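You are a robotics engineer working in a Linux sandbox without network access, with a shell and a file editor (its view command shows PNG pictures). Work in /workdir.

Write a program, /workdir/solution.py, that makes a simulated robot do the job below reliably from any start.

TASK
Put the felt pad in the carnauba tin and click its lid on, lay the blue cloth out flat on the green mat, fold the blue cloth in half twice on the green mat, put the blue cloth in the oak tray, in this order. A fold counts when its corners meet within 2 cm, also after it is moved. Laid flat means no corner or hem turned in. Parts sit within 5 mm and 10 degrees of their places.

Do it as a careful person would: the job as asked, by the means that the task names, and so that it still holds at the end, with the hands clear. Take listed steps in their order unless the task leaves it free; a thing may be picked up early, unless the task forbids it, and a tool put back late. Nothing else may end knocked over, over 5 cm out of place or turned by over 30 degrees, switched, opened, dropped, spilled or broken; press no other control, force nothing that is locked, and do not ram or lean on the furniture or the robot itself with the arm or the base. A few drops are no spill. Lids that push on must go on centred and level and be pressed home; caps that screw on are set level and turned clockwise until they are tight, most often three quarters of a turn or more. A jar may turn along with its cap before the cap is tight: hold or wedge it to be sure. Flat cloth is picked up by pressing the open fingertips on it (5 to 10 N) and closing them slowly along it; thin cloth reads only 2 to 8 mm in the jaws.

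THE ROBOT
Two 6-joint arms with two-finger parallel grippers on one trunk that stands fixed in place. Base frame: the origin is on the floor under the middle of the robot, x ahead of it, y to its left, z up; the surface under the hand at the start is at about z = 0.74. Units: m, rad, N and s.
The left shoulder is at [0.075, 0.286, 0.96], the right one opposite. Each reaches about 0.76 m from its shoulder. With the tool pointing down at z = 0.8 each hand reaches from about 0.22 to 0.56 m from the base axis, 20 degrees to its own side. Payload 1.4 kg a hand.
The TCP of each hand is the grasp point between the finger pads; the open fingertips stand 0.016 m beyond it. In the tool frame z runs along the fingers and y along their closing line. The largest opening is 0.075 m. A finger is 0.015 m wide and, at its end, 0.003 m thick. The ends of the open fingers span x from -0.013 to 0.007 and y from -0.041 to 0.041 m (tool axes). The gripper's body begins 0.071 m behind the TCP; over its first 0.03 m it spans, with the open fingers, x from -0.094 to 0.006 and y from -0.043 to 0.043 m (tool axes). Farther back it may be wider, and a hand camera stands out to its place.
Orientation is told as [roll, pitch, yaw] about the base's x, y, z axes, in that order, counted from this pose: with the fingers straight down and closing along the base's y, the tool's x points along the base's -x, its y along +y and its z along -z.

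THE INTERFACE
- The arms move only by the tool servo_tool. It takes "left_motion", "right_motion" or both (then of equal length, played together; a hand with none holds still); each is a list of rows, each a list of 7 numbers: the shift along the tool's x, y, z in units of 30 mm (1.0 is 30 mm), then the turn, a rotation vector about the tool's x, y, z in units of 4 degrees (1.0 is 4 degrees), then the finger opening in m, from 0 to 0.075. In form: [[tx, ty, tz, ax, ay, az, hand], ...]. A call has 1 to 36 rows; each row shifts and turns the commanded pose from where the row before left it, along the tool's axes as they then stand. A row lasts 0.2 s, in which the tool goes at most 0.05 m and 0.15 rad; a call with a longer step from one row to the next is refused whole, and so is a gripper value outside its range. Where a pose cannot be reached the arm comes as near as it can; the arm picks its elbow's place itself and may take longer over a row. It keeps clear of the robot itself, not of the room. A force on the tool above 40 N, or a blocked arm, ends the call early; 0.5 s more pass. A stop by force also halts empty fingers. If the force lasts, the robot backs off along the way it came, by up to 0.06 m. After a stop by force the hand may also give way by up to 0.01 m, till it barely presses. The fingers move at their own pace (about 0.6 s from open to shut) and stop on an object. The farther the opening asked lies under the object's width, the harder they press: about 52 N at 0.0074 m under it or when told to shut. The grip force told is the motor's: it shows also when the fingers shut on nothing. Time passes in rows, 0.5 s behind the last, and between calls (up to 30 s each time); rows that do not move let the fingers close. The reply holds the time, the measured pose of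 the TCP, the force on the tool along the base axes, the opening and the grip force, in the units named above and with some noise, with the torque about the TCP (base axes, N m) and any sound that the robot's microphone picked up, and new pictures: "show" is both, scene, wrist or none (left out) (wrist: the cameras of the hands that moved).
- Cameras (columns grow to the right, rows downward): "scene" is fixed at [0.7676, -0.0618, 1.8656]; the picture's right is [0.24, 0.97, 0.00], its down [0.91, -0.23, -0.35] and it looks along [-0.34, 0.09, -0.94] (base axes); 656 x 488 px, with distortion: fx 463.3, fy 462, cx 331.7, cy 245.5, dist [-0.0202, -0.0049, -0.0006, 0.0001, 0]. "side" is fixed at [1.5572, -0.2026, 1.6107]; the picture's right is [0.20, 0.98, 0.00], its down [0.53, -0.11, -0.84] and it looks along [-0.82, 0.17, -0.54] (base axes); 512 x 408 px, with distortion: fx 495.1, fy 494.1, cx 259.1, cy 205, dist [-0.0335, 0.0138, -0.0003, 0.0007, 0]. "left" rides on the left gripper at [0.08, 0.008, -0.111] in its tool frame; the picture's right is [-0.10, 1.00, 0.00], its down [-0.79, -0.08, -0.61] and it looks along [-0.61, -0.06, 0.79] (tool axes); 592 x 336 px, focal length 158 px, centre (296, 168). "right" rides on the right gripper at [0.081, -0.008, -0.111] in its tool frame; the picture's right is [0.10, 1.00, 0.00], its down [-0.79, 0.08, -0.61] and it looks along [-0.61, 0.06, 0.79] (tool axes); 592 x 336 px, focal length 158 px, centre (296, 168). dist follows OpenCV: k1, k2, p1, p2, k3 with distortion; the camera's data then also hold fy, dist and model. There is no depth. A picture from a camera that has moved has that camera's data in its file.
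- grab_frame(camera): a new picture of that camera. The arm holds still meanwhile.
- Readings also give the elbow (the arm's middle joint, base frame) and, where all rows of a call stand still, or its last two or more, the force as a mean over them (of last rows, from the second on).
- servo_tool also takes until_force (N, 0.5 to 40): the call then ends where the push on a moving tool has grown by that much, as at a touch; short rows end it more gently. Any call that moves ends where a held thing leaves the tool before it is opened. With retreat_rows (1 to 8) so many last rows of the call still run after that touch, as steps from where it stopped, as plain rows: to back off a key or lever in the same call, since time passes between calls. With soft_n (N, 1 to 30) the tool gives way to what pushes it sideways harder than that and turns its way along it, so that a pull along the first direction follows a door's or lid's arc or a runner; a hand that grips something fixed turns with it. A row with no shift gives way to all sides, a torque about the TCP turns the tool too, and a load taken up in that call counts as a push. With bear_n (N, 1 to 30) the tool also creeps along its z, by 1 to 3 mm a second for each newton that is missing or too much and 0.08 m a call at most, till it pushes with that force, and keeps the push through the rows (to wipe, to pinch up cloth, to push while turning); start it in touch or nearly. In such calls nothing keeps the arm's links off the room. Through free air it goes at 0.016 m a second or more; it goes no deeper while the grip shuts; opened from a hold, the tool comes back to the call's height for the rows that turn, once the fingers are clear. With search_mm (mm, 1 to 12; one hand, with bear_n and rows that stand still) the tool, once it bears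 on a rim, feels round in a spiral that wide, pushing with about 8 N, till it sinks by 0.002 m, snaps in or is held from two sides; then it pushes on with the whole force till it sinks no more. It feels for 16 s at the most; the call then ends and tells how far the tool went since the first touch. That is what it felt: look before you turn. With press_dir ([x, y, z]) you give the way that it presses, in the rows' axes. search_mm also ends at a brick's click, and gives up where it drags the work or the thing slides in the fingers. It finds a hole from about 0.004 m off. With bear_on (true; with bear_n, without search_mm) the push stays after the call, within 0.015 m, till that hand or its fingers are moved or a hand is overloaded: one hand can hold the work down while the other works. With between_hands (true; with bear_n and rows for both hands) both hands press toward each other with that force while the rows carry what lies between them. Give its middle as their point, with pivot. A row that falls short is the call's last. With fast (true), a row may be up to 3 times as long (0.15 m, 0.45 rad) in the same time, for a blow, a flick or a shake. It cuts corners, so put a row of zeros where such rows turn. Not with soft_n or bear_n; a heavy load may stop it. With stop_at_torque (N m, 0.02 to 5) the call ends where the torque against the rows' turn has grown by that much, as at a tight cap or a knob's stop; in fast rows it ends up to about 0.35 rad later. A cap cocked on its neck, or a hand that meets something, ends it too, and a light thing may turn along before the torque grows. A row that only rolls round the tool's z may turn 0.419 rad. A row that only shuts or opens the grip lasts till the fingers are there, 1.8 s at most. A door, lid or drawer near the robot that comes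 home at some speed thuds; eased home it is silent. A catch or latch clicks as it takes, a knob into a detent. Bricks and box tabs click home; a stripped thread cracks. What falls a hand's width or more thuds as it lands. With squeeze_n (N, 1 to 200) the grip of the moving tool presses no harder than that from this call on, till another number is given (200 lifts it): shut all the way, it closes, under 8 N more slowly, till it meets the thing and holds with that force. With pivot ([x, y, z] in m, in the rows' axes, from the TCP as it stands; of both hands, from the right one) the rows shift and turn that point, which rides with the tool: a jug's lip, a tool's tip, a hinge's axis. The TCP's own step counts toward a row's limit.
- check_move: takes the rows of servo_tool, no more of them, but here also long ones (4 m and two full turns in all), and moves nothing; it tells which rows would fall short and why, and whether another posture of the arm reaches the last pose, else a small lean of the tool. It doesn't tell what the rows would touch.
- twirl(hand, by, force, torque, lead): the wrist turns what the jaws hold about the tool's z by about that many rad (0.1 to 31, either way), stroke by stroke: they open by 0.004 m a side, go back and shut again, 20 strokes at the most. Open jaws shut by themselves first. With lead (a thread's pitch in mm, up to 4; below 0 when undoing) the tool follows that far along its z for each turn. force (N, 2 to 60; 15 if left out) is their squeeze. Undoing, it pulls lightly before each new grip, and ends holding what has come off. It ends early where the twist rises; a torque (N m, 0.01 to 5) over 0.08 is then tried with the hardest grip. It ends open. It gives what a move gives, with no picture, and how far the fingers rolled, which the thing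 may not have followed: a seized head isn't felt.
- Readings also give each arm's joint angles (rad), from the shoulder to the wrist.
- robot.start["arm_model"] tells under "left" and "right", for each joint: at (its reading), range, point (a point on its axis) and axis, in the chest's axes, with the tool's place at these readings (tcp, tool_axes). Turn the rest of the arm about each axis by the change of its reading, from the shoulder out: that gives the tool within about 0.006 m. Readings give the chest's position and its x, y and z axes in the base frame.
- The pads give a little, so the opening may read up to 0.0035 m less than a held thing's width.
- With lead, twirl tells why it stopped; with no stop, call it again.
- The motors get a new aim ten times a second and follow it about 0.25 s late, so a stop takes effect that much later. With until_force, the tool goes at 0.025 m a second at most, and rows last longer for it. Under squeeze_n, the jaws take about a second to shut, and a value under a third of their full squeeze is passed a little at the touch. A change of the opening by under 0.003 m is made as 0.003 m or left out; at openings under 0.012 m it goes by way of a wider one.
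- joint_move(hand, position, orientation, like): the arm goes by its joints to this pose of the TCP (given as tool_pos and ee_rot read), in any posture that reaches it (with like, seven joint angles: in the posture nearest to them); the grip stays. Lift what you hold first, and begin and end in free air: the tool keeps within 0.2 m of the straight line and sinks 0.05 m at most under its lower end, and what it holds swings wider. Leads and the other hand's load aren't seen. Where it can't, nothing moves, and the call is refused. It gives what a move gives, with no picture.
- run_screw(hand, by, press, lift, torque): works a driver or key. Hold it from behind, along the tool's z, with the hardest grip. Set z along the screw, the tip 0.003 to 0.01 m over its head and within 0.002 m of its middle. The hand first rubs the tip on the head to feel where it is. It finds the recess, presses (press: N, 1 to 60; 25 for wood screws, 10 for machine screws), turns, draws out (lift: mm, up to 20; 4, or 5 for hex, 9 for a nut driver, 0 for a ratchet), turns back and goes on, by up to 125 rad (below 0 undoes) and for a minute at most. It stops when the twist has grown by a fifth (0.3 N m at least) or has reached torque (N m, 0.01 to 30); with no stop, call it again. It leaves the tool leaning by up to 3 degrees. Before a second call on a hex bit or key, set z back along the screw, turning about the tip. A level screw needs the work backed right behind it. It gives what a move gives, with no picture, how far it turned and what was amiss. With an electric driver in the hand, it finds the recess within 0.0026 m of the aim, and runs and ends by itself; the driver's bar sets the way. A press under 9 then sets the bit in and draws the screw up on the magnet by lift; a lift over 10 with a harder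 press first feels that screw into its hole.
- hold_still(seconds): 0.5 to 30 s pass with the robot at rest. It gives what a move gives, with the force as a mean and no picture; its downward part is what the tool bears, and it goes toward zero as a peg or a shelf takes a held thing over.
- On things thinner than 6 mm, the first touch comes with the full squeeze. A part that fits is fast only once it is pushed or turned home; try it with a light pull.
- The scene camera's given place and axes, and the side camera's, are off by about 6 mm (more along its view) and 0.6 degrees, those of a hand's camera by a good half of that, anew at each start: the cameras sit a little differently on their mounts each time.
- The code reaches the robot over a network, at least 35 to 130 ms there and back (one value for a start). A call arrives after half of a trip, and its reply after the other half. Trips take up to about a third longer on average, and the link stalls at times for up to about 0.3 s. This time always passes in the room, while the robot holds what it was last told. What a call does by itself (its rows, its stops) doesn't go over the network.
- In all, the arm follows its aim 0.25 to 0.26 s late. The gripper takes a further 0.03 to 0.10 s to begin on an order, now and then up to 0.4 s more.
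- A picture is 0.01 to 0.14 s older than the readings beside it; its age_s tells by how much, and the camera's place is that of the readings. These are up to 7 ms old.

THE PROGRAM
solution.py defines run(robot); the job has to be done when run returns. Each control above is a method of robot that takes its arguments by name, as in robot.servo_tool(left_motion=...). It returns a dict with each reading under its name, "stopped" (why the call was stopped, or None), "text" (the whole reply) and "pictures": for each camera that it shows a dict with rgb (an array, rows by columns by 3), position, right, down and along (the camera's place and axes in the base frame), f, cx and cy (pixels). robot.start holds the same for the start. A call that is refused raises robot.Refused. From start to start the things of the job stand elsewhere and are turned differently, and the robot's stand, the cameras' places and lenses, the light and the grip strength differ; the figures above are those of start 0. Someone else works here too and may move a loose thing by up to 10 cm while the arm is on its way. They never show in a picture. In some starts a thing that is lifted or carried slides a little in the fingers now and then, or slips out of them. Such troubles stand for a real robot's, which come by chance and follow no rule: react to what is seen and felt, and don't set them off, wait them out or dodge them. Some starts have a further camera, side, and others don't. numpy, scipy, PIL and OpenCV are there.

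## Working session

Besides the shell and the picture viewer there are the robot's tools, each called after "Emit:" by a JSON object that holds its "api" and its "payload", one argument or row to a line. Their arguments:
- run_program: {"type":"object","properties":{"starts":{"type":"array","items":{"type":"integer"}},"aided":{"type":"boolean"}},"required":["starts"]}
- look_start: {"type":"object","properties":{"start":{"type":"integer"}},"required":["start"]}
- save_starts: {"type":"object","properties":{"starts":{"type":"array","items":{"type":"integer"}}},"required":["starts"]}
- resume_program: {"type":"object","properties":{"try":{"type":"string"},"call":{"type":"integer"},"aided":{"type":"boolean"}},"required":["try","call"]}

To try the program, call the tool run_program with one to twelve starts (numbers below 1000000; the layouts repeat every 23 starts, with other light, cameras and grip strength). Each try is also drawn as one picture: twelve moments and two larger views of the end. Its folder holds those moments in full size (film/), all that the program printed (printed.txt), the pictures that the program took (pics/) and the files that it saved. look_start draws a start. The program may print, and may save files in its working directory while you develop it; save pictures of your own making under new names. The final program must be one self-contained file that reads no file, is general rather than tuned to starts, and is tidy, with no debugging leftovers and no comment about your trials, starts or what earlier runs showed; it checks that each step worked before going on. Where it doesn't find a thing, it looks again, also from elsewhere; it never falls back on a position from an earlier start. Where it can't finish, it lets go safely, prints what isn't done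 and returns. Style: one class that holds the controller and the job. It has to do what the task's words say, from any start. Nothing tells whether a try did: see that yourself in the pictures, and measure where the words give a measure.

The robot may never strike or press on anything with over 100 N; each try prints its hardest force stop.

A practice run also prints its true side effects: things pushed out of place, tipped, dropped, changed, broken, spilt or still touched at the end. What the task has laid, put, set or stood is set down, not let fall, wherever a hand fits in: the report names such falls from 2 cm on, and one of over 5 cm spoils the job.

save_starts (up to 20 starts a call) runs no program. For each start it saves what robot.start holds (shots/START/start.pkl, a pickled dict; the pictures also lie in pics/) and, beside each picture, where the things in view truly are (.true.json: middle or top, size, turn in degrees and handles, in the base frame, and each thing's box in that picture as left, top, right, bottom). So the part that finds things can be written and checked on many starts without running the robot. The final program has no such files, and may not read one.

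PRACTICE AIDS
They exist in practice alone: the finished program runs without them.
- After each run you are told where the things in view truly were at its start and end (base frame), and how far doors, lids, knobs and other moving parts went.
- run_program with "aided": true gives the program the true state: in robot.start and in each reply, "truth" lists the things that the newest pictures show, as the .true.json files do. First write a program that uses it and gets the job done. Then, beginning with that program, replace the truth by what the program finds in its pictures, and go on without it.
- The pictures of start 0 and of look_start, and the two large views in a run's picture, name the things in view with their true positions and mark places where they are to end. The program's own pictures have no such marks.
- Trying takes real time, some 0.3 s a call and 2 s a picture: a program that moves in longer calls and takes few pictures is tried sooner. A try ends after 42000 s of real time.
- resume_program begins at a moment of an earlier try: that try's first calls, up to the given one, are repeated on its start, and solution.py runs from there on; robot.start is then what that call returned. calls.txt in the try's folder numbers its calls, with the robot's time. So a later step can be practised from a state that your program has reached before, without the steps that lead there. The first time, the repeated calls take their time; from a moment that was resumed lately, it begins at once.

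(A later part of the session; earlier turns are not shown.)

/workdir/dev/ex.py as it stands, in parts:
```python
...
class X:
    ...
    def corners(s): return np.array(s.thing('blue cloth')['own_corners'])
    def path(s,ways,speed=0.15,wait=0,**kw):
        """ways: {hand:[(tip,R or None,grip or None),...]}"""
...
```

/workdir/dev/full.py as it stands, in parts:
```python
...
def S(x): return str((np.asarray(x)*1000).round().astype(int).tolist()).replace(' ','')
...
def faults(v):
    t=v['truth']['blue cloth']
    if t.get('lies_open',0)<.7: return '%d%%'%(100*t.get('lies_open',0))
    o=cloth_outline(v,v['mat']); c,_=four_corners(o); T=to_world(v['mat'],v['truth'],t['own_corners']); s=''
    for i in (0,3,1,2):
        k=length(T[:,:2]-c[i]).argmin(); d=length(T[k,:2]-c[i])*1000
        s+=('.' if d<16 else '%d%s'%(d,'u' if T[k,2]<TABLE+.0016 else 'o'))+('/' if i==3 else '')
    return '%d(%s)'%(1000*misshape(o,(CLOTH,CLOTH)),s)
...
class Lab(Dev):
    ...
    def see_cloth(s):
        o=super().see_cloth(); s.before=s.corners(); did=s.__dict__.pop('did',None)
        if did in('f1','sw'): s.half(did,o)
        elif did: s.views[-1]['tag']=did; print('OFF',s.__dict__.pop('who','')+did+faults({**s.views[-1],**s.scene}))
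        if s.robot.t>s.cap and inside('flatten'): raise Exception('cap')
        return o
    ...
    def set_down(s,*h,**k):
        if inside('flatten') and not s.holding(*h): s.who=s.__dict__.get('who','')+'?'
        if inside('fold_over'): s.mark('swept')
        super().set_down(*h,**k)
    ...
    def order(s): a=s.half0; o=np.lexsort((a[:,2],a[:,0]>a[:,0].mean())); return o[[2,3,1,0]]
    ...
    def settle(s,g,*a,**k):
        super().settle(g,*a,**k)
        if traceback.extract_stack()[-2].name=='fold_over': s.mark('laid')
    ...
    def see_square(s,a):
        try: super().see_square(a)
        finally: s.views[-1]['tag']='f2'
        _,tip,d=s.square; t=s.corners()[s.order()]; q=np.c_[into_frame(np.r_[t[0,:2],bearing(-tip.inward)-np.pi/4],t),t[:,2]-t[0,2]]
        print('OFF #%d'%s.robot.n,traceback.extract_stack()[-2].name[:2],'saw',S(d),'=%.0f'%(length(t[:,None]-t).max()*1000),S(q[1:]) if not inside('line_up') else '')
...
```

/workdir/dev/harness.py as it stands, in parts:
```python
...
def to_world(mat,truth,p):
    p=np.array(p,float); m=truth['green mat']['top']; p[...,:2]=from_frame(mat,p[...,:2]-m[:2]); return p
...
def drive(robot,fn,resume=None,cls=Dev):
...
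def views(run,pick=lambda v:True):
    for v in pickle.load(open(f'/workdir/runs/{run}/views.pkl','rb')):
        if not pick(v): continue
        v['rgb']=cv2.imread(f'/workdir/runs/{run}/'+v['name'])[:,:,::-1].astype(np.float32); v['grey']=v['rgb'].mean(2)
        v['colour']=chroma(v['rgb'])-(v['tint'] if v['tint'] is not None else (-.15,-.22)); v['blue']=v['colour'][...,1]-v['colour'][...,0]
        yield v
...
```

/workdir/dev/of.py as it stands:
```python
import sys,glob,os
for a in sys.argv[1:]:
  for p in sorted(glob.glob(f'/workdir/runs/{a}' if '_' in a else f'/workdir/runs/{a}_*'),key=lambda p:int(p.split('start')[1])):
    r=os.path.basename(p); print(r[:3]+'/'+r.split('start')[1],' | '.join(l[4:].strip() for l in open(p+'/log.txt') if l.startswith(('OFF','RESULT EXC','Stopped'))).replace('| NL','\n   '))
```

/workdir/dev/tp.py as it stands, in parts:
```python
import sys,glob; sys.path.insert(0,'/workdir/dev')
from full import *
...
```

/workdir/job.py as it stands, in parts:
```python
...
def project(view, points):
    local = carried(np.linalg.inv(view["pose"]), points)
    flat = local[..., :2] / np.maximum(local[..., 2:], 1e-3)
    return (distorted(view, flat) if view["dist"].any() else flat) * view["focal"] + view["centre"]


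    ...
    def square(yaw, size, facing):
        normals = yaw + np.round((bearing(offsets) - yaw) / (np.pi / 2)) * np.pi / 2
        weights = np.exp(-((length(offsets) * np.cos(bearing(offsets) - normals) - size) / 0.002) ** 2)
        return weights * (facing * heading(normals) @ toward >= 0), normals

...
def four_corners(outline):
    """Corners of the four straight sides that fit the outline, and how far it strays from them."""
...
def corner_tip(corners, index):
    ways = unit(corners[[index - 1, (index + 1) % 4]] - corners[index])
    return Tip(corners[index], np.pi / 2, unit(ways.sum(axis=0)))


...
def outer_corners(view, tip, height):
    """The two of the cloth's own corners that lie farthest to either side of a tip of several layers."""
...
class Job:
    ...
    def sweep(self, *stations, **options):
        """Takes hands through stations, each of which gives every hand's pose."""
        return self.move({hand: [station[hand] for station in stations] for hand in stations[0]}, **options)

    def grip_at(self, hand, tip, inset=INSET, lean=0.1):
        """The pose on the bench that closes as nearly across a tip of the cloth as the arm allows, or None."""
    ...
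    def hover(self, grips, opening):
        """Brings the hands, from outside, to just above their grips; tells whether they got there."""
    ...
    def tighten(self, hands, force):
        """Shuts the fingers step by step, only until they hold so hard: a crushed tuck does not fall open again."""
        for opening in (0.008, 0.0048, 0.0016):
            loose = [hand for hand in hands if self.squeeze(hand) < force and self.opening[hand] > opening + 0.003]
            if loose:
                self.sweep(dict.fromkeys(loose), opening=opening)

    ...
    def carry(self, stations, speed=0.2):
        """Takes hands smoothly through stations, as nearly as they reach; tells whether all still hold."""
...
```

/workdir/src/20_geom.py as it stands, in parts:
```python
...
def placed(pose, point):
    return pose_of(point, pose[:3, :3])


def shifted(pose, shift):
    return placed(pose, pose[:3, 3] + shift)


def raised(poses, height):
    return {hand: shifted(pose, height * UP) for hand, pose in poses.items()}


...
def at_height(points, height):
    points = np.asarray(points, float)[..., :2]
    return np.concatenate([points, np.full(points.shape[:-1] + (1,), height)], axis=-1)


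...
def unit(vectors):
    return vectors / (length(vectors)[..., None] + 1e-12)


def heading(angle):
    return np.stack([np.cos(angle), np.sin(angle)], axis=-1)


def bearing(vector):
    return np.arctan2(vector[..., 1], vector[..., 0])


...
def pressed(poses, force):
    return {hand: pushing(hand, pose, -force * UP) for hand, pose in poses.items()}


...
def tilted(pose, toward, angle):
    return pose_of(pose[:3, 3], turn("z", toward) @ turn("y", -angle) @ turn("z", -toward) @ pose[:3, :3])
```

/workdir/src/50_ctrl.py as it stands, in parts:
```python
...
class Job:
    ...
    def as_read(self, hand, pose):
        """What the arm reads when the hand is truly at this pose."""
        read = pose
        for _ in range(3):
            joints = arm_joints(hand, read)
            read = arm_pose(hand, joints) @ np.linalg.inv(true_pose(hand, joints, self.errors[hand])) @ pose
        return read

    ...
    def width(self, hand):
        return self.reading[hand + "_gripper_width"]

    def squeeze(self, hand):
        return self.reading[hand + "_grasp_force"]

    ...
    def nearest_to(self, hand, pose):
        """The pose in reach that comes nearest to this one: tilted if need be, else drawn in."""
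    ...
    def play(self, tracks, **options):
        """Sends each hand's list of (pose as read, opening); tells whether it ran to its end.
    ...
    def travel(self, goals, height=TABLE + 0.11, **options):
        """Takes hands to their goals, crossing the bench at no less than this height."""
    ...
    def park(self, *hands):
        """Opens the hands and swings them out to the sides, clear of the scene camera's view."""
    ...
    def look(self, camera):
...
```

View /workdir/view/m.png

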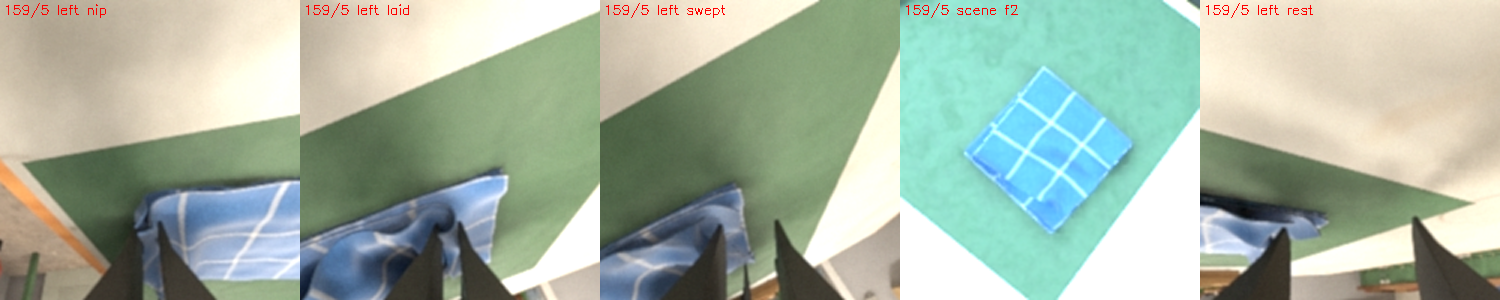

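```bash
cd /workdir; for n in $(seq 99 152); do python dev/of.py $(printf %03d $n) 2>/dev/null | cut -c1-330; done | head -80
```

```text
099/102 f3 [22,20,-19,-19] | back [4,3,-5,-5] | f6 [22,20,-18,-18] | back [5,3,-4,-4] | f9 [22,20,-19,-19] | back [6,4,-4,-4]
100/102 nip [32,29,-27,-29] | nip [129,131,141,137] w4.7 g4 | hang [143,143,155,142] w4.7 g5 | laid [136,136,146,141] w4.8 g5 | #261 tw saw 29 =27 [6,24,12]
101/107 nip [26,27,-28,-28] | nip [135,135,133,131] w4.7 g33 | hang [139,141,138,130] w4.7 g33 | laid [139,134,139,135] w4.7 g32 | #366 tw saw 18 =17 [4,13,15]
102/102 ctr [-2,1] | nip [126,129,141,136] | hang [141,142,157,143] w4.2 g20 w3.7 g14 | laid [135,136,149,139] | #267 ex saw 34 =32 [5,30,12]
103/104 ctr [-3,1] | nip [136,131,127,127] | hang [157,145,132,124] w6.5 g1 w4.2 g25 | laid [158,141,133,126] | #410 ex saw 47 =45 [5,43,12]
104/11 ctr [-1,-2] | nip [132,132,147,137] | hang [142,141,151,127] w4.0 g24 w4.0 g22 | laid [138,135,152,138] | #224 ex saw 34 =28 [6,28,13]
105/5 ctr [-3,2] | nip [139,130,139,138] | hang [157,140,139,136] w3.9 g22 w4.2 g26 | laid [154,138,143,142] | #250 ex saw 25 =21 [5,20,11]
106/102 press [1,0] drift [0,2] | nip [126,129,144,138] | hang [141,141,154,141] w4.1 g20 w5.2 g3 | laid [137,134,149,141] | #262 va saw 28 =24 [13,21,11]
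107/102 press [1,1] drift [1,1] | nip [147,146,152,149] | hang [160,154,155,155] w4.5 g23 w3.9 g17 | laid [154,147,153,153] | #265 va saw 12 =16 [4,8,14]
108/102 press [0,0] drift [-1,1] | nip [132,131,139,135] | hang [137,138,152,138] w3.8 g20 w4.1 g17 | laid [136,132,149,139] | #262 va saw 33 =30 [5,28,13]
109/102 press [1,1] drift [-1,1] | nip [134,133,143,138] | hang [142,139,157,141] w4.0 g20 w4.0 g20 | laid [138,121,152,140] | #262 va saw 36 =37 [21,31,13]
110/11 press [1,0] drift [1,2] | nip [144,144,151,135] | hang [155,152,156,133] w4.2 g24 w3.0 g14 | laid [152,147,156,138] | #219 va saw 32 =23 [5,22,6]
111/11 press [1,0] drift [1,1] | nip [151,146,164,149] | hang [215,154,179,146] w2.7 g8 w3.4 g20 | laid [155,154,194,154] | #217 va saw 62 =131 [111,78,1]
112/5 press [0,2] drift [1,1] | nip [160,143,164,153] | hang [228,155,182,152] w2.0 g48 w2.2 g5 | laid [177,155,244,153] | LT EXC RuntimeError('the cloth is not folded square')
113/5 press [1,1] drift [0,0] | nip [158,145,162,152] | hang [221,156,191,155] w2.5 g6 w1.7 g51 | laid [146,128,241,155] | LT EXC RuntimeError('the cloth is not folded square')
114/104 press [1,0] drift [2,-1] | nip [150,148,142,141] | hang [188,153,189,138] w10.3 g21 w1.9 g54 | laid [165,151,241,149] | LT EXC RuntimeError('the cloth is not folded square')
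115/104 press [1,-1] drift [2,0] | nip [153,137,154,138] | hang [213,150,185,142] w1.9 g54 w1.9 g53 | laid [148,152,235,143] | LT EXC RuntimeError('the cloth is not folded square')
116/102 NL {'step': 0.02} from [0,0,0,0] moved [28,26,29,30] lag [-2,1] back [1,-2,3,4] 
    {'inset': 0.035} from [0,-2,3,4] moved [32,31,29,29] lag [-1,0] back [6,2,4,5] 
    {'force': 11} from [6,2,4,5] moved [20,22,27,26] lag [2,-1] back [0,-1,6,7] 
    {} from [0,-2,7,7] moved [24,26,26,26] lag [2,0] back [0,0,7,7] 
    {'lean': 0.0} from [0,-1,7,7] moved [0,0,0,0] lag [0,0] back [0,-1,7,7] 
    {'step': 0.003} from [0,-1,7,7] moved [24,25,31,31] lag [1,0] back [-1,-2,11,11]
117/104 NL {'inset': 0.035} from [0,0,0,0] moved [34,38,15,15] lag [4,0] back [8,12,1,-1] 
    {'force': 11} from [8,12,1,-1] moved [25,28,27,28] lag [3,1] back [7,13,13,11] 
    {} from [5,11,13,11] moved [30,32,29,29] lag [2,0] back [13,21,20,19] 
    {'lean': 0.0} from [10,17,20,19] moved [0,0,0,0] lag [0,0] back [10,17,20,19] 
    {'step': 0.003} from [10,17,20,19] moved [27,28,34,33] lag [1,-1] back [16,24,27,25] 
    {'step': 0.02} from [12,20,27,25] moved [28,29,29,32] lag [1,3] back [19,27,34,33]
118/107 NL {'force': 11} from [0,0,0,0] moved [31,32,23,23] lag [1,0] back [9,11,2,1] 
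    {} from [9,10,2,1] moved [24,28,23,23] lag [4,0] back [6,11,4,3] 
    {'lean': 0.0} from [4,9,4,3] moved [0,0,0,0] lag [0,0] back [4,9,4,3] 
    {'step': 0.003} from [4,9,4,3] moved [27,27,25,24] lag [0,-1] back [5,10,6,3] 
    {'step': 0.02} from [3,7,6,3] moved [24,30,28,29] lag [6,1] back [-1,8,6,2] 
    {'inset': 0.035} from [-1,8,6,2] moved [6,6,2,12] lag [0,10] back [-6,3,5,6]
119/102 yaw [np.float64(-0.84), np.float64(0.73)] True | nip [[-10,4,-13],[-14,-8,-6],[313,-15,-6],[311,-13,-5]] w2.2 g0 w2.8 g8 | laid [[-142,-101,-3],[-110,-106,-9],[12,8,-14],[10,10,-13]] w2.2 g0 w2.8 g7 | off [[-130,-112,-42],[-98,-118,-47],[24,-4,-53],[22,-2,-52]] w40.2 g0 w39.8 g0 | #258 cl saw 13 =189 [184,41,11]
120/107 yaw [np.float64(-0.85), np.float64(0.72)] True | nip [[-2,2,-4],[-2,1,9],[302,-29,-11],[301,-27,-5]] w2.1 g6 w1.8 g47 | laid [[-134,-101,5],[-4,0,10],[10,6,-14],[10,9,-11]] w2.1 g5 w1.8 g46 | off [[-127,-111,-37],[44,-5,-48],[16,-4,-57],[17,-1,-56]] w40.0 g0 w39.8 g0 | #368 cl saw 4 =201 [200,21,20]
121/102 clear False | nip [[-20,14,-14],[-22,-11,4],[301,1,-8],[299,4,-7]] w1.0 g0 w2.9 g8 | laid [[-146,-71,-19],[-106,-73,-9],[30,23,-17],[28,26,-16]] w1.0 g0 w2.9 g8 | off [[-136,-86,-56],[-96,-88,-50],[41,8,-57],[39,11,-56]] w40.0 g0 w39.9 g0 | #258 cl saw 13 =200 [192,59,7]
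122/107 clear False | nip [[-10,9,-7],[-8,12,-7],[304,-14,-6],[303,-11,0]] w2.1 g0 w0.8 g0 | laid [[-278,49,-11],[-276,52,-9],[36,23,-10],[35,26,-4]] w2.1 g0 w0.8 g0 | off [[-273,40,-57],[-271,43,-55],[42,15,-56],[41,18,-49]] w40.0 g0 w39.8 g0 | LT EXC RuntimeError('the cloth is not folded square')
123/5 r [3,3,11,13] | mv [28,34,39,42] | nip [134,125,128,128] | hang [187,142,183,127] w9.5 g21 w4.2 g22 | LT EXC RuntimeError('the cloth is not folded square')
124/5 in [25,27,26,27] | out [1,4,2,2] | mv [44,56,21,21] | nip [145,132,136,138] | hang [152,132,141,136] w10.6 g29 w3.9 g20 | LT EXC RuntimeError('the cloth is not folded square')
125/11 r [3,3,9,8] | mv [29,35,32,39] | nip [131,125,138,127] | hang [179,143,181,120] w9.7 g24 w4.0 g21 | #222 se saw 65 =63 [38,61,2]
126/11 in [28,29,25,27] | out [6,6,-1,1] | mv [27,30,23,27] | nip [133,130,145,136] | hang [142,140,149,126] w4.2 g24 w4.0 g26 | #224 se saw 27 =28 [12,25,8]
127/11 #225 tw saw 28 =28 [12,25,8] 
    | gath =33 [18,3,29] w4.0 g21 | pull =34 [18,4,30] w4.0 g22 | wig =34 [18,3,29] w4.0 g22 | open =30 [11,13,25] w50.0 g0 | #249 te saw 11 =24 [10,13,20] 
    | gath =29 [13,3,28] w4.9 g28 | pull =29 [13,2,29] w4.9 g28 | wig =29 [12,2,29] w4.9 g27 | open =28 [11,3,28] w49.8 g0 | #273 te saw 11 =22 [9,8,21]
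128/102 #268 tw saw 35 =32 [5,30,12] 
    | gath =26 [10,24,15] w3.3 g11 | pull =26 [11,24,15] w3.3 g11 | wig =29 [10,28,15] w3.3 g11 | open =36 [6,34,17] w50.2 g0 | #293 te saw 37 =35 [5,34,17] 
    | gath =23 [4,17,22] w4.0 g22 | pull =25 [4,17,25] w4.0 g21 | wig =28 [5,17,27] w4.0 g21 | open =28 [5,26,23] w50.0 g0 | #319 te saw 34 =28 [4,26,23]
129/102 nip [142,134,145,140] | hang [162,142,159,147] w3.3 g9 w4.3 g16 | laid [151,131,148,143] | #264 va saw 24 =29 [11,24,16]
130/11 nip [136,136,144,139] | hang [143,144,155,133] w3.6 g14 w4.0 g19 | laid [137,132,153,143] | #220 va saw 36 =32 [7,32,10]
131/5 nip [144,135,148,140] | hang [160,143,161,144] w3.4 g10 w3.9 g21 | laid [152,137,156,144] | #244 va saw 32 =30 [6,27,10]
132/102 #265 tw saw 24 =29 [11,24,16] 
    | lean 0.04 tilt -0.15 | press =30 [12,24,16] w75.0 g0 | gath =23 [11,17,21] w3.7 g16 | wig =31 [15,27,23] w3.7 g15 | open =33 [10,31,24] w69.6 g0 | iron =28 [9,24,15] w5.3 g0 | #294 de saw 24 =28 [7,25,15] 
    | lean 0.03 tilt -0.12 | press =28 [8,24,15] w75.0 g0 | gath =29 [11,6,29] w4.5 g50 | wig =30 [10,8,30] w4.4 g49 | open =31 [12,25,21] w70.4 g0 | iron =29 [11,27,13] w6.0 g0 | #323 de saw 36 =31 [10,25,17]
133/5 #245 tw saw 25 =30 [6,27,10] 
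    | lean 0.03 tilt -0.12 | press =29 [7,26,9] w75.0 g0 | gath =37 [6,35,23] w2.8 g11 | wig =40 [15,35,26] w2.8 g11 | open =50 [6,49,21] w69.7 g0 | iron =52 [6,51,12] w5.6 g0 | #273 de saw 44 =51 [4,49,12] 
    | lean 0.05 tilt -0.15 | press =50 [4,48,12] w74.8 g0 | gath =21 [5,19,11] w4.5 g11 | wig =25 [6,24,12] w4.2 g11 | open =36 [3,36,15] w70.3 g0 | iron =48 [4,48,14] w6.7 g0 | #301 de saw 48 =48 [4,47,14]
134/5 30 [21,22,21,22] g1 | 18 [25,28,23,24] g0 | 12 [24,28,23,25] g6 | 8 [25,29,21,24] g0 | 5 [25,32,22,25] g23 | 2 [25,32,22,25] g4 | free [25,32,22,25] g5 | nip [141,132,139,138] | hang [153,140,143,138] w4.5 g5 w3.9 g20 | laid [155,139,143,141] | #255 va saw 26 =21 [6,20,10]
135/5 in [26,27,22,24] g0 | out [6,7,1,4] g0 | 18 [35,36,24,26] g2 | 8 [36,38,25,28] g11 | 5 [36,38,25,28] g11 | 2 [36,38,26,28] g11 | free [36,39,25,28] g7 | nip [128,123,136,137] | hang [148,137,149,140] w7.8 g0 w3.4 g19 | laid [147,133,147,142] | #257 va saw 19 =26 [6,20,16]
136/5 in [27,30,22,24] g6.4 | nip [142,136,141,141] | hang [226,229,210,157] w13.7 g0 w3.9 g27 | laid [171,182,162,157] | LT EXC RuntimeError('the cloth is not folded square')
137/11 in [26,26,28,27] g0.3 | nip [134,134,144,139] | hang [180,167,187,173] w15.0 g0 w4.0 g20 | laid [169,140,182,170] | #219 va saw 29 =48 [22,43,13]
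138/102 in [29,25,22,25] g1.9 | nip [137,134,138,135] | hang [144,141,155,143] w13.7 g2 w3.7 g16 | laid [128,107,151,141] | #263 va saw 58 =58 [27,53,10]
139/102 #265 se saw 25 =29 [11,24,16] 
    | lean 0.36 | shut =33 [13,9,30] | up =171 [77,8,154] w7.8 g1 | down =38 [2,8,38] | open =30 [7,12,28] | #287 hi saw 10 =25 [16,19,12] 
    | lean 0.52 | shut =29 [22,5,19] | up =197 [82,11,185] w7.3 g6 | down =71 [64,21,27] | open =62 [62,17,6] | #309 hi saw 8 =65 [63,27,0]
140/5 #245 se saw 31 =30 [6,27,10] 
    | lean 0.36 | shut =24 [13,4,20] | up =24 [13,4,20] w5.6 g8 | down =23 [12,4,21] | open =21 [10,13,19] | #270 hi saw 25 =19 [8,18,7] 
    | lean 0.48 | shut =20 [13,6,16] | up =19 [13,6,16] w7.0 g4 | down =20 [12,5,17] | open =22 [10,14,19] | #291 hi saw 24 =21 [6,21,6]
141/11 #221 se saw 36 =32 [7,32,10] 
    | lean 0.40 | shut =29 [20,4,29] | up =25 [20,4,25] w7.2 g5 | down =25 [21,5,25] | open =25 [16,4,25] | #242 hi saw 9 =25 [22,16,10] 
    | lean 0.60 | shut =29 [29,5,21] | up =29 [29,4,21] w4.4 g54 | down =29 [28,4,22] | open =30 [29,7,15] | #266 hi saw 11 =35 [35,14,5]
142/5 low [[3,-5,5]] =8 | lean 0.20 0.70 | nip [[-6,6,18],[-5,8,24]] w4.8 g10 w3.4 g14 | laid [[-13,9,14],[-15,12,19],[20,30,-15],[23,25,-13]] w4.8 g10 w3.4 g15 | off [[3,-5,1],[-16,-10,32],[-24,-17,26]] =39 | #241 cl saw 30 =39 [29,12,32]
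143/11 low [[-5,3,1]] =6 | lean 0.20 0.70 | nip [[-10,8,10],[-8,5,11]] w3.2 g15 w9.3 g26 | laid [[-13,9,9],[-11,7,11],[31,24,-22],[25,27,-21]] w3.2 g15 w9.3 g26 | off [[-6,4,1],[22,-28,32],[15,-21,20]] =53 | #219 cl saw 52 =53 [3,43,32]
144/102 low [[-2,2,1]] =3 | lean 0.20 0.70 | nip [[-8,10,-4],[-8,9,7]] w3.8 g18 w3.3 g15 | laid [[-2,9,-11],[-5,9,-1],[20,22,-31],[14,29,-31]] w3.8 g19 w3.3 g15 | off [[-7,5,1],[-15,-7,21],[-16,-11,14]] =27 | #265 cl saw 23 =27 [19,8,21]
145/5 f1 #214 [[-25,13,2],[3,10,1]] m10 | sw #221  m11 
    sw [[14,25,-2],[11,-5,-1]] | press [0,1,1,1] | 30 [24,22,19,16] | nip [122,141,148,140] | hang [194,139,191,109] w8.4 g15 w5.0 g6 | laid [210,140,212,128] | LT EXC RuntimeError('the cloth is not folded square')
146/102 f1 #218 [[-8,3,11],[5,1,1]] m4 | sw #225  m3 
    sw [[3,8,-11],[2,-4,-1]] | press [0,0,0,0] | 30 [22,22,21,21] | nip [129,130,144,138] | hang [132,132,152,133] w3.3 g15 w3.9 g21 | laid [134,129,155,138] | #254 li saw 37 =36 [6,35,10] | L [[5,1,1],[24,-25,10],[10,-2,8]]
148/102 low [[-2,2,1]] =3 | up [[1,7,-12]] =14 | yaw -1.63 1.51 lean 0.45 0.45 | nip [[-1,19,-5],[-3,10,9]] w9.6 g21 w3.6 g15 | laid [[-62,25,-45],[1,10,2],[15,20,-53],[13,23,-51]] w9.6 g22 w3.6 g15 | open [[-72,23,-45],[36,11,-40],[4,21,-54],[2,23,-53]] w29.6 g0 w29.7 g0 | swept [[-70,8,-47],[36,-3,-41],[-2,8,-49],[-3,10,-48]] 
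```

```bash
cd /workdir; cat > dev/t1.py <<'E'
import sys; sys.path.insert(0,'/workdir/dev')
from full import *
T=[]
for v in views(sys.argv[1],lambda v:v.get('label') or v['tag']=='f2'):
    c=to_world(v['mat'],v['truth'],v['truth']['blue cloth']['own_corners']); P=project(v,c)
    if v['camera']=='scene': u,w=P.mean(0).round().astype(int); r=40
    else: u,w=project(v,v['hands'][v['camera']][:3,3]).round().astype(int); r=50
    k=190/r; im=cv2.resize(np.clip(v['rgb'][w-r:w+r,u-r:u+r,::-1]*(1.4 if r==50 else 1),0,255).astype(np.uint8),None,fx=k,fy=k,interpolation=cv2.INTER_CUBIC)
    for p in P: cv2.circle(im,tuple(int(x) for x in (p-[u-r,w-r]+.5)*k),2,(0,0,255),-1)
    cv2.putText(im,v.get('label','f2'),(3,14),0,.5,(0,0,255),1); T.append(im)
T+=[T[0]*0]*(-len(T)%5); cv2.imwrite('view/m.png',np.vstack([np.hstack(T[i:i+5]) for i in range(0,len(T),5)]))
E
cp dev/t1.py dev/zz.py; python dev/zz.py 159_start5; for n in 149 150 151 152; do python dev/of.py $n; done
```

```text
149/5 low [[3,-5,5]] =8 | up [[-3,-3,-3]] =5 | yaw -1.62 1.52 lean 0.45 0.45 | nip [[-1,14,6],[4,6,24]] w9.2 g24 w4.5 g26 | laid [[-5,14,4],[-5,9,24],[27,16,-12],[29,11,-7]] w9.5 g24 w4.5 g26 | open [[-11,15,5],[10,11,17],[16,16,-13],[19,10,-11]] w29.7 g0 w29.7 g0 | swept [[-15,-6,6],[9,-11,19],[11,-7,-11],[14,-13,-9]] w29.7 g0 w29.7 g0 | off [[3,-6,1],[24,-1,-2],[-30,-1,22]] =59 | #245 cl saw 11 =24 [20,16,10]
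150/102 low [[-2,2,1]] =3 | up [[1,7,-12]] =14 | yaw -1.63 1.51 lean 0.45 0.45 | nip [[3,16,-6],[2,10,10]] w4.0 g20 w4.3 g21 | laid [[6,14,-9],[3,10,6],[36,11,-8],[31,21,-9]] w4.0 g20 w4.3 g22 | open [[7,13,1],[18,5,7],[27,11,-13],[20,19,-14]] w30.0 g0 w29.5 g0 | swept [[3,11,-3],[19,-1,0],[19,5,-17],[14,14,-18]] w30.0 g0 w29.5 g0 | off [[-5,8,-1],[4,-8,13],[-13,3,14]] =23 | #265 cl saw 9 =23 [9,19,15]
151/5 low [[3,-5,5]] =8 | up [[-3,-3,-3]] =5 | yaw -1.62 1.52 lean 0.45 0.45 | nip [[2,9,6],[4,12,32]] w2.8 g13 w5.6 g8 | laid [[-1,9,7],[-6,16,31],[38,19,-11],[34,22,-8]] w2.8 g13 w5.3 g8 | open [[-6,17,-4],[5,1,23],[25,19,-13],[22,22,-10]] w30.0 g0 w30.5 g0 | swept [[-7,17,-10],[9,16,-15],[-3,22,-18],[-6,24,-15]] w30.0 g0 w30.5 g0 | off [[-3,3,2],[11,-5,4],[-8,-3,13]] =21 | #251 cl saw 25 =21 [13,15,13]
152/11 low [[-5,3,1]] =6 | up [[0,-3,-11]] =11 | yaw -1.60 1.54 lean 0.45 0.45 | nip [[-2,19,-6],[0,20,6]] w4.0 g22 w5.5 g7 | laid [[-3,17,-5],[-2,19,6],[34,18,-18],[28,22,-18]] w4.0 g21 w5.5 g7 | open [[-3,13,12],[-4,8,15],[21,20,-17],[15,23,-16]] w30.6 g0 w29.8 g0 | swept [[-9,18,-5],[-1,16,-8],[-17,24,-20],[-22,29,-19]] w30.6 g0 w29.8 g0 | off [[-5,5,1],[16,-8,12],[2,-5,20]] =27 | #221 cl saw 27 =27 [9,24,20]
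```

View /workdir/view/m.png

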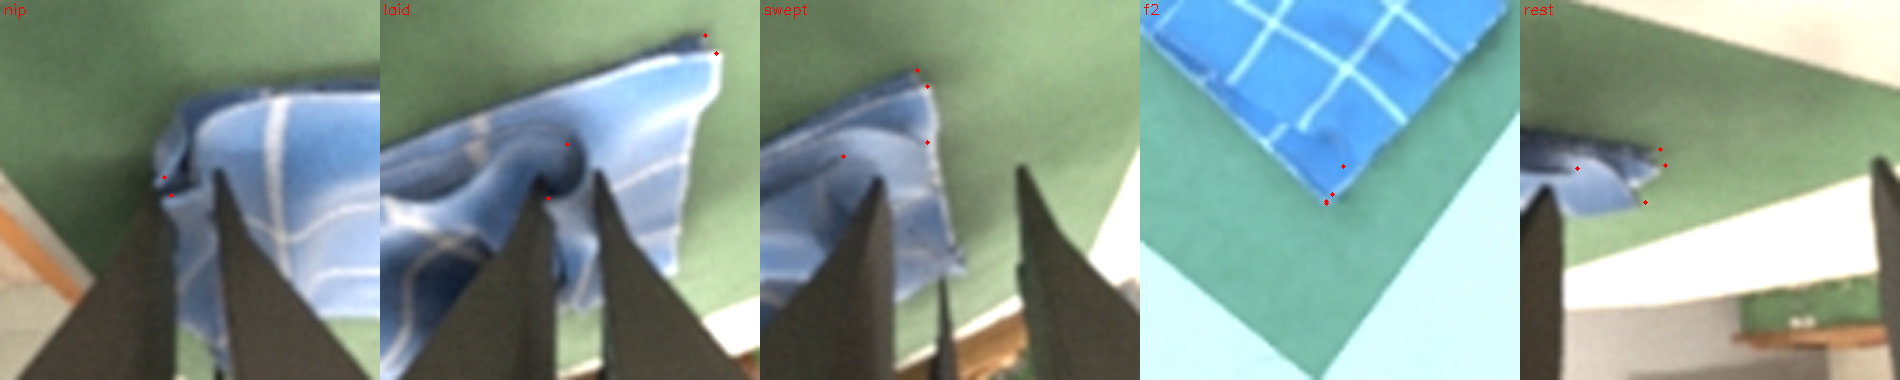

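```bash
cd /workdir; cat > dev/sc.py <<'E'
from full import *
def peek(j,tag):
    tip=j.square.tip; g=j.grip_at('left',tip._replace(yaw=-1.57),0,.45); j.travel({'left':shifted(g,[0,.025,.015])},opening=OPEN,rest=1); j.look('left','ar'); j.views[-1]['label']=tag; j.park()
class Sc(Lab):
    def mk(s,tag,both=False):
        for h in (SIDE if both else ['left']): s.look(h,'ar'); s.views[-1]['label']=tag
        t=s.corners()[s.order()]-s.tip('left'); print('OFF',tag,S(t[2:]),*['w%.1f/%.0f'%(s.width(h)*1000,s.squeeze(h)) for h in SIDE])
    def fold_over(self, corners, depth=.024, op=.031, g1=.019, tilt=.6, force=5, lean=.45, over=.0):
        self.half0=self.before
        along = unit(corners[1] + corners[2] - corners[0] - corners[3])
        across = {hand: heading(bearing(along) - side * np.pi / 2) for hand, side in SIDE.items()}
        def grips_at(places):
            return {hand: self.grip_at(hand,Tip(place + (depth-op/2) * along, np.pi, across[hand], bearing(across[hand])),.016,lean) for hand, place in zip(SIDE, places)}
        def close_up(*indices):
            return [outer_corners(self.look(hand), corner_tip(corners, index), TABLE + 0.004).mean(axis=0) for hand, index in zip(SIDE, indices)]
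        def station(places, back, height):
            return {hand: placed(self.grips[hand], at_height(place - back * along + 0.016 * across[hand], TABLE + height)) for hand, place in zip(SIDE, places)}
        self.hover(grips_at(corners[[3,0]]),op); grips=grips_at(close_up(3,0)); self.hover(grips,op)
        def rocked(gap,t):
            return {h: shifted(tilted(p,bearing(along),-t),at_height(along*(op/2-gap/2*np.cos(t)),(gap/2+.003)*np.sin(t))) for h,p in grips.items()}
        self.sweep(grips,pressed(grips,force),rows=2); self.mk('press')
        self.sweep(pressed(rocked(g1,0),force),opening=g1,rows=3,squeeze_n=200); self.mk('push')
        self.sweep(*(pressed(rocked(g1,t),force) for t in np.linspace(0,tilt,7)[1:])); self.mk('tilt',1)
        self.sweep(pressed(rocked(.006,tilt),2),opening=.006,rows=4)
        self.tighten(SIDE,7); self.mk('shut')
        self.sweep(raised(grips,.02),rows=3); self.mk('nip',1)
        ends = corners[[2, 1]]
        if self.carry([station(ends, back, height) for back, height in ((0.28, 0.05), (0.22, 0.07), (0.15, 0.07))], 0.1):
            ends, tuck = close_up(2, 1), g1-over
            if self.carry([station(ends, tuck + 0.012, 0.03), station(ends, tuck, 0.014)], 0.1):
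                self.settle({hand: self.nearest_to(hand, pose) for hand, pose in station(ends, tuck, 0.014).items()}, 0.002, 2)
                self.sweep({hand: self.nearest_to(hand, pose) for hand, pose in station(ends, tuck - 0.012, 0.012).items()}, opening=0.024, rows=4)
                self.carry([station(ends, -0.012, 0.010)], 0.06)
        self.set_down(*SIDE, opening=0.024)
E
cat > solution.py <<'E'
import sys; sys.path.insert(0,'/workdir/dev')
from sc import *
def exp(j):
    o=j.see_cloth(); j.fold_over(four_corners(o)[0]); j.see_square(np.pi/4)
def run(robot): drive(robot,exp,resume=('157_start5',132),cls=Sc)
E
```

```text
(no output)
```

Emit:
{"api": "resume_program", "payload": {
  "try": "157_start5",
  "call": 132,
  "aided": true
}}

```text
start 5: the program ran to its end; ended at 294 s after 28 calls; force stops 0; side effects: none; picture: runs/160_start5/film.png
truly, at the start (base frame, m): felt pad middle [0.456, -0.479, 0.757], turned -21.0 degrees; carnauba tin lid middle [0.469, -0.628, 0.765], turned -111.0 degrees; blue cloth middle [0.556, 0.204, 0.76], its own corners [[0.527, 0.264, 0.741], [0.475, 0.183, 0.753], [0.625, 0.195, 0.741], [0.6, 0.32, 0.741]], 22% lying open; green mat top [0.52, -0.13, 0.74], turned -90.0 degrees; oak tray top [0.483, -0.466, 0.748], turned -21.0 degrees; carnauba wax tin middle [0.38, -0.594, 0.769], turned -21.0 degrees; oak tray middle [0.468, -0.505, 0.756], turned -21.0 degrees
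truly, at the end (base frame, m): felt pad middle [0.497, -0.477, 0.757], turned -21.0 degrees; carnauba tin lid middle [0.51, -0.626, 0.765], turned -111.0 degrees; blue cloth middle [0.48, -0.029, 0.742], its own corners [[0.648, 0.034, 0.747], [0.648, 0.033, 0.741], [0.323, 0.061, 0.745], [0.329, 0.056, 0.755]], 51% lying open; green mat top [0.52, -0.13, 0.74], turned -90.0 degrees; oak tray top [0.524, -0.464, 0.748], turned -21.0 degrees; carnauba wax tin middle [0.421, -0.592, 0.769], turned -21.0 degrees; oak tray middle [0.509, -0.503, 0.756], turned -21.0 degrees
EXC RuntimeError('the cloth is not folded square') real 67 cpu 1
```

```bash
cd /workdir; python dev/of.py 160; python dev/zz.py 160_start5
```

```text
160/5 press [[-3,17,-2],[-4,17,-4]] w31.1/0 w31.1/0 | push [[-5,14,-1],[-7,14,-5]] w19.3/0 w16.8/1 | tilt [[-4,14,3],[-11,15,-9]] w19.3/0 w19.3/0 | shut [[-12,11,6],[-20,17,-5]] w0.6/0 w1.1/0 | nip [[-2,9,-5],[-8,14,-15]] w0.8/0 w1.1/0 | swept [[150,2],[150,3]] | LT EXC RuntimeError('the cloth is not folded square')
```

View /workdir/view/m.png

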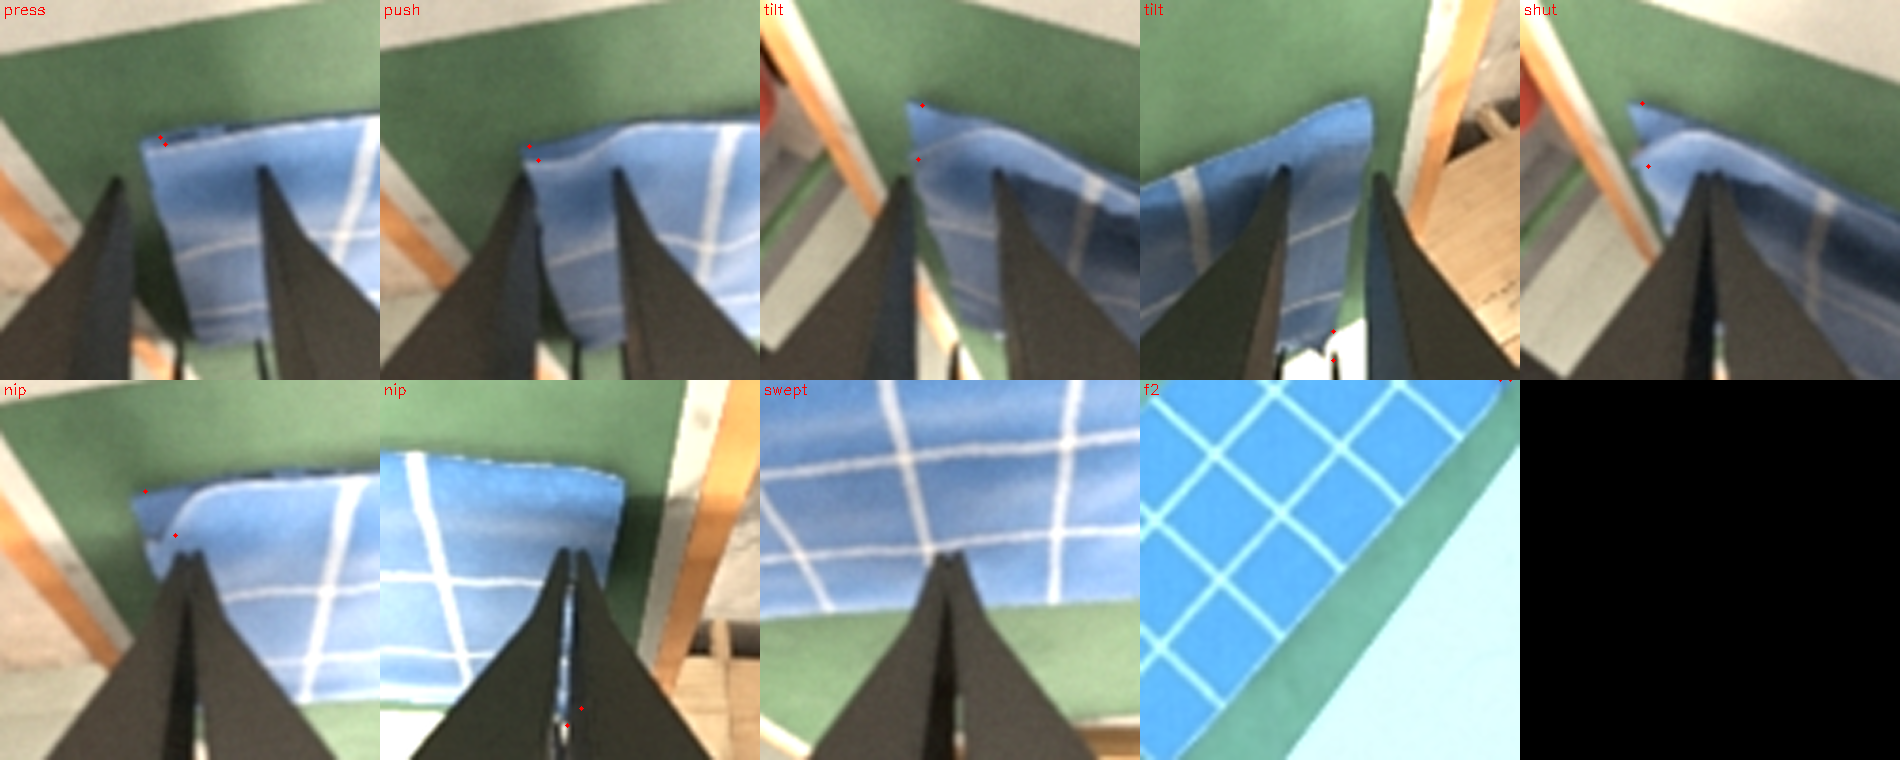

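```bash
cd /workdir; python - <<'E'
s=open('dev/sc.py').read()
s=s.replace("depth=.024, op=.031, g1=.019, tilt=.6, force=5","depth=.031, op=.038, g1=.027, g2=.015, tilt=.6, force=6")
s=s.replace("self.sweep(*(pressed(rocked(g1,t),force) for t in np.linspace(0,tilt,7)[1:]))","self.play({h:[(self.as_read(h,pressed(rocked(g,t),force)[h]),g) for g,t in np.linspace([g1,0],[g2,tilt],6)[1:]] for h in SIDE})")
s=s.replace("close_up(2, 1), g1-over","close_up(2, 1), .022-over")
open('dev/sc.py','w').write(s)
E
```

```text
(no output)
```

Emit:
{"api": "resume_program", "payload": {
  "try": "157_start5",
  "call": 132,
  "aided": true
}}

```text
start 5: the program ran to its end; ended at 299 s after 35 calls; force stops 0; side effects: none; picture: runs/161_start5/film.png
truly, at the start (base frame, m): felt pad middle [0.456, -0.479, 0.757], turned -21.0 degrees; carnauba tin lid middle [0.469, -0.628, 0.765], turned -111.0 degrees; blue cloth middle [0.556, 0.204, 0.76], its own corners [[0.527, 0.264, 0.741], [0.475, 0.183, 0.753], [0.625, 0.195, 0.741], [0.6, 0.32, 0.741]], 22% lying open; green mat top [0.52, -0.13, 0.74], turned -90.0 degrees; oak tray top [0.483, -0.466, 0.748], turned -21.0 degrees; carnauba wax tin middle [0.38, -0.594, 0.769], turned -21.0 degrees; oak tray middle [0.468, -0.505, 0.756], turned -21.0 degrees
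truly, at the end (base frame, m): felt pad middle [0.497, -0.477, 0.757], turned -21.0 degrees; carnauba tin lid middle [0.51, -0.626, 0.765], turned -111.0 degrees; blue cloth middle [0.572, -0.041, 0.744], its own corners [[0.65, 0.042, 0.746], [0.649, 0.04, 0.741], [0.532, 0.001, 0.746], [0.648, 0.04, 0.757]], 26% lying open; green mat top [0.52, -0.13, 0.74], turned -90.0 degrees; oak tray top [0.524, -0.464, 0.748], turned -21.0 degrees; carnauba wax tin middle [0.421, -0.592, 0.769], turned -21.0 degrees; oak tray middle [0.509, -0.503, 0.756], turned -21.0 degrees
 real 132 cpu 1
```

```bash
cd /workdir; python dev/of.py 161; python dev/zz.py 161_start5
```

```text
161/5 press [[-8,16,-2],[-9,16,-4]] w37.8/0 w37.8/0 | push [[-9,15,1],[-9,16,-4]] w27.4/0 w24.6/0 | tilt [[2,15,11],[-5,15,6]] w15.4/0 w15.1/0 | shut [[5,15,8],[3,15,0]] w8.7/31 w8.4/33 | nip [[-1,15,6],[3,13,-4]] w8.7/31 w8.4/32 | laid [[24,19],[25,20]] w8.7/31 w8.4/32 | swept [[0,26],[0,27]] | #167 ex saw 9 =125 [[1,2,5],[-1,0,16],[-119,-33,5]]
```

View /workdir/view/m.png

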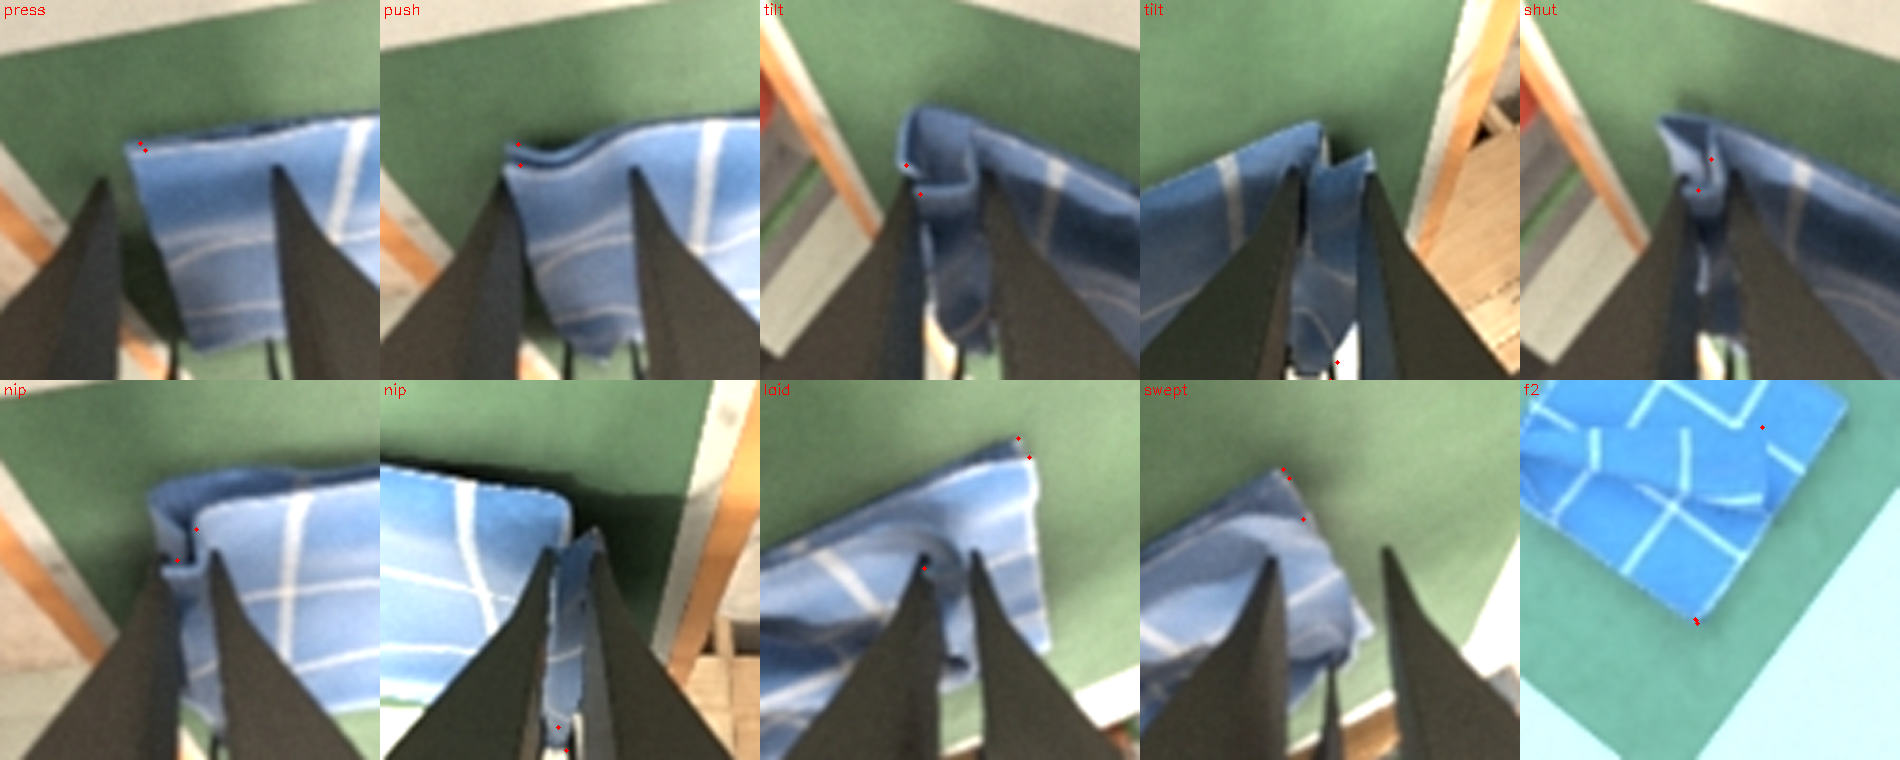

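```bash
cd /workdir; sed -i 's/depth=.031, op=.038, g1=.027, g2=.015, tilt=.6/depth=.024, op=.031, g1=.019, g2=.0115, tilt=.6/' dev/sc.py; sed -i 's/close_up(2, 1), .022-over/close_up(2, 1), .017-over/' dev/sc.py
```

```text
(no output)
```

Emit:
{"api": "resume_program", "payload": {
  "try": "157_start5",
  "call": 132,
  "aided": true
}}

```text
start 5: the program ran to its end; ended at 303 s after 39 calls; force stops 0; side effects: none; picture: runs/162_start5/film.png
truly, at the start (base frame, m): felt pad middle [0.456, -0.479, 0.757], turned -21.0 degrees; carnauba tin lid middle [0.469, -0.628, 0.765], turned -111.0 degrees; blue cloth middle [0.556, 0.204, 0.76], its own corners [[0.527, 0.264, 0.741], [0.475, 0.183, 0.753], [0.625, 0.195, 0.741], [0.6, 0.32, 0.741]], 22% lying open; green mat top [0.52, -0.13, 0.74], turned -90.0 degrees; oak tray top [0.483, -0.466, 0.748], turned -21.0 degrees; carnauba wax tin middle [0.38, -0.594, 0.769], turned -21.0 degrees; oak tray middle [0.468, -0.505, 0.756], turned -21.0 degrees
truly, at the end (base frame, m): felt pad middle [0.497, -0.477, 0.757], turned -21.0 degrees; carnauba tin lid middle [0.51, -0.626, 0.765], turned -111.0 degrees; blue cloth middle [0.587, -0.03, 0.744], its own corners [[0.665, 0.051, 0.744], [0.674, 0.034, 0.741], [0.644, 0.049, 0.747], [0.669, 0.045, 0.747]], 27% lying open; green mat top [0.52, -0.13, 0.74], turned -90.0 degrees; oak tray top [0.524, -0.464, 0.748], turned -21.0 degrees; carnauba wax tin middle [0.421, -0.592, 0.769], turned -21.0 degrees; oak tray middle [0.509, -0.503, 0.756], turned -21.0 degrees
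 real 136 cpu 1
```

```bash
cd /workdir; python dev/of.py 162; python dev/zz.py 162_start5
```

```text
162/5 press [[-3,17,-3],[-4,17,-5]] w31.1/0 w31.1/0 | push [[-3,13,4],[-7,13,-6]] w19.3/0 w19.6/0 | tilt [[5,8,9],[-7,16,3]] w10.9/0 w9.8/0 | shut [[8,3,7],[3,16,-3]] w2.8/12 w1.7/35 | nip [[3,4,7],[3,16,-4]] w2.5/11 w2.2/5 | laid [[36,3],[30,21]] w2.5/11 w2.2/4 | swept [[24,6],[16,22]] | #171 ex saw 21 =34 [[-9,17,3],[-5,11,6],[-30,14,6]]
```

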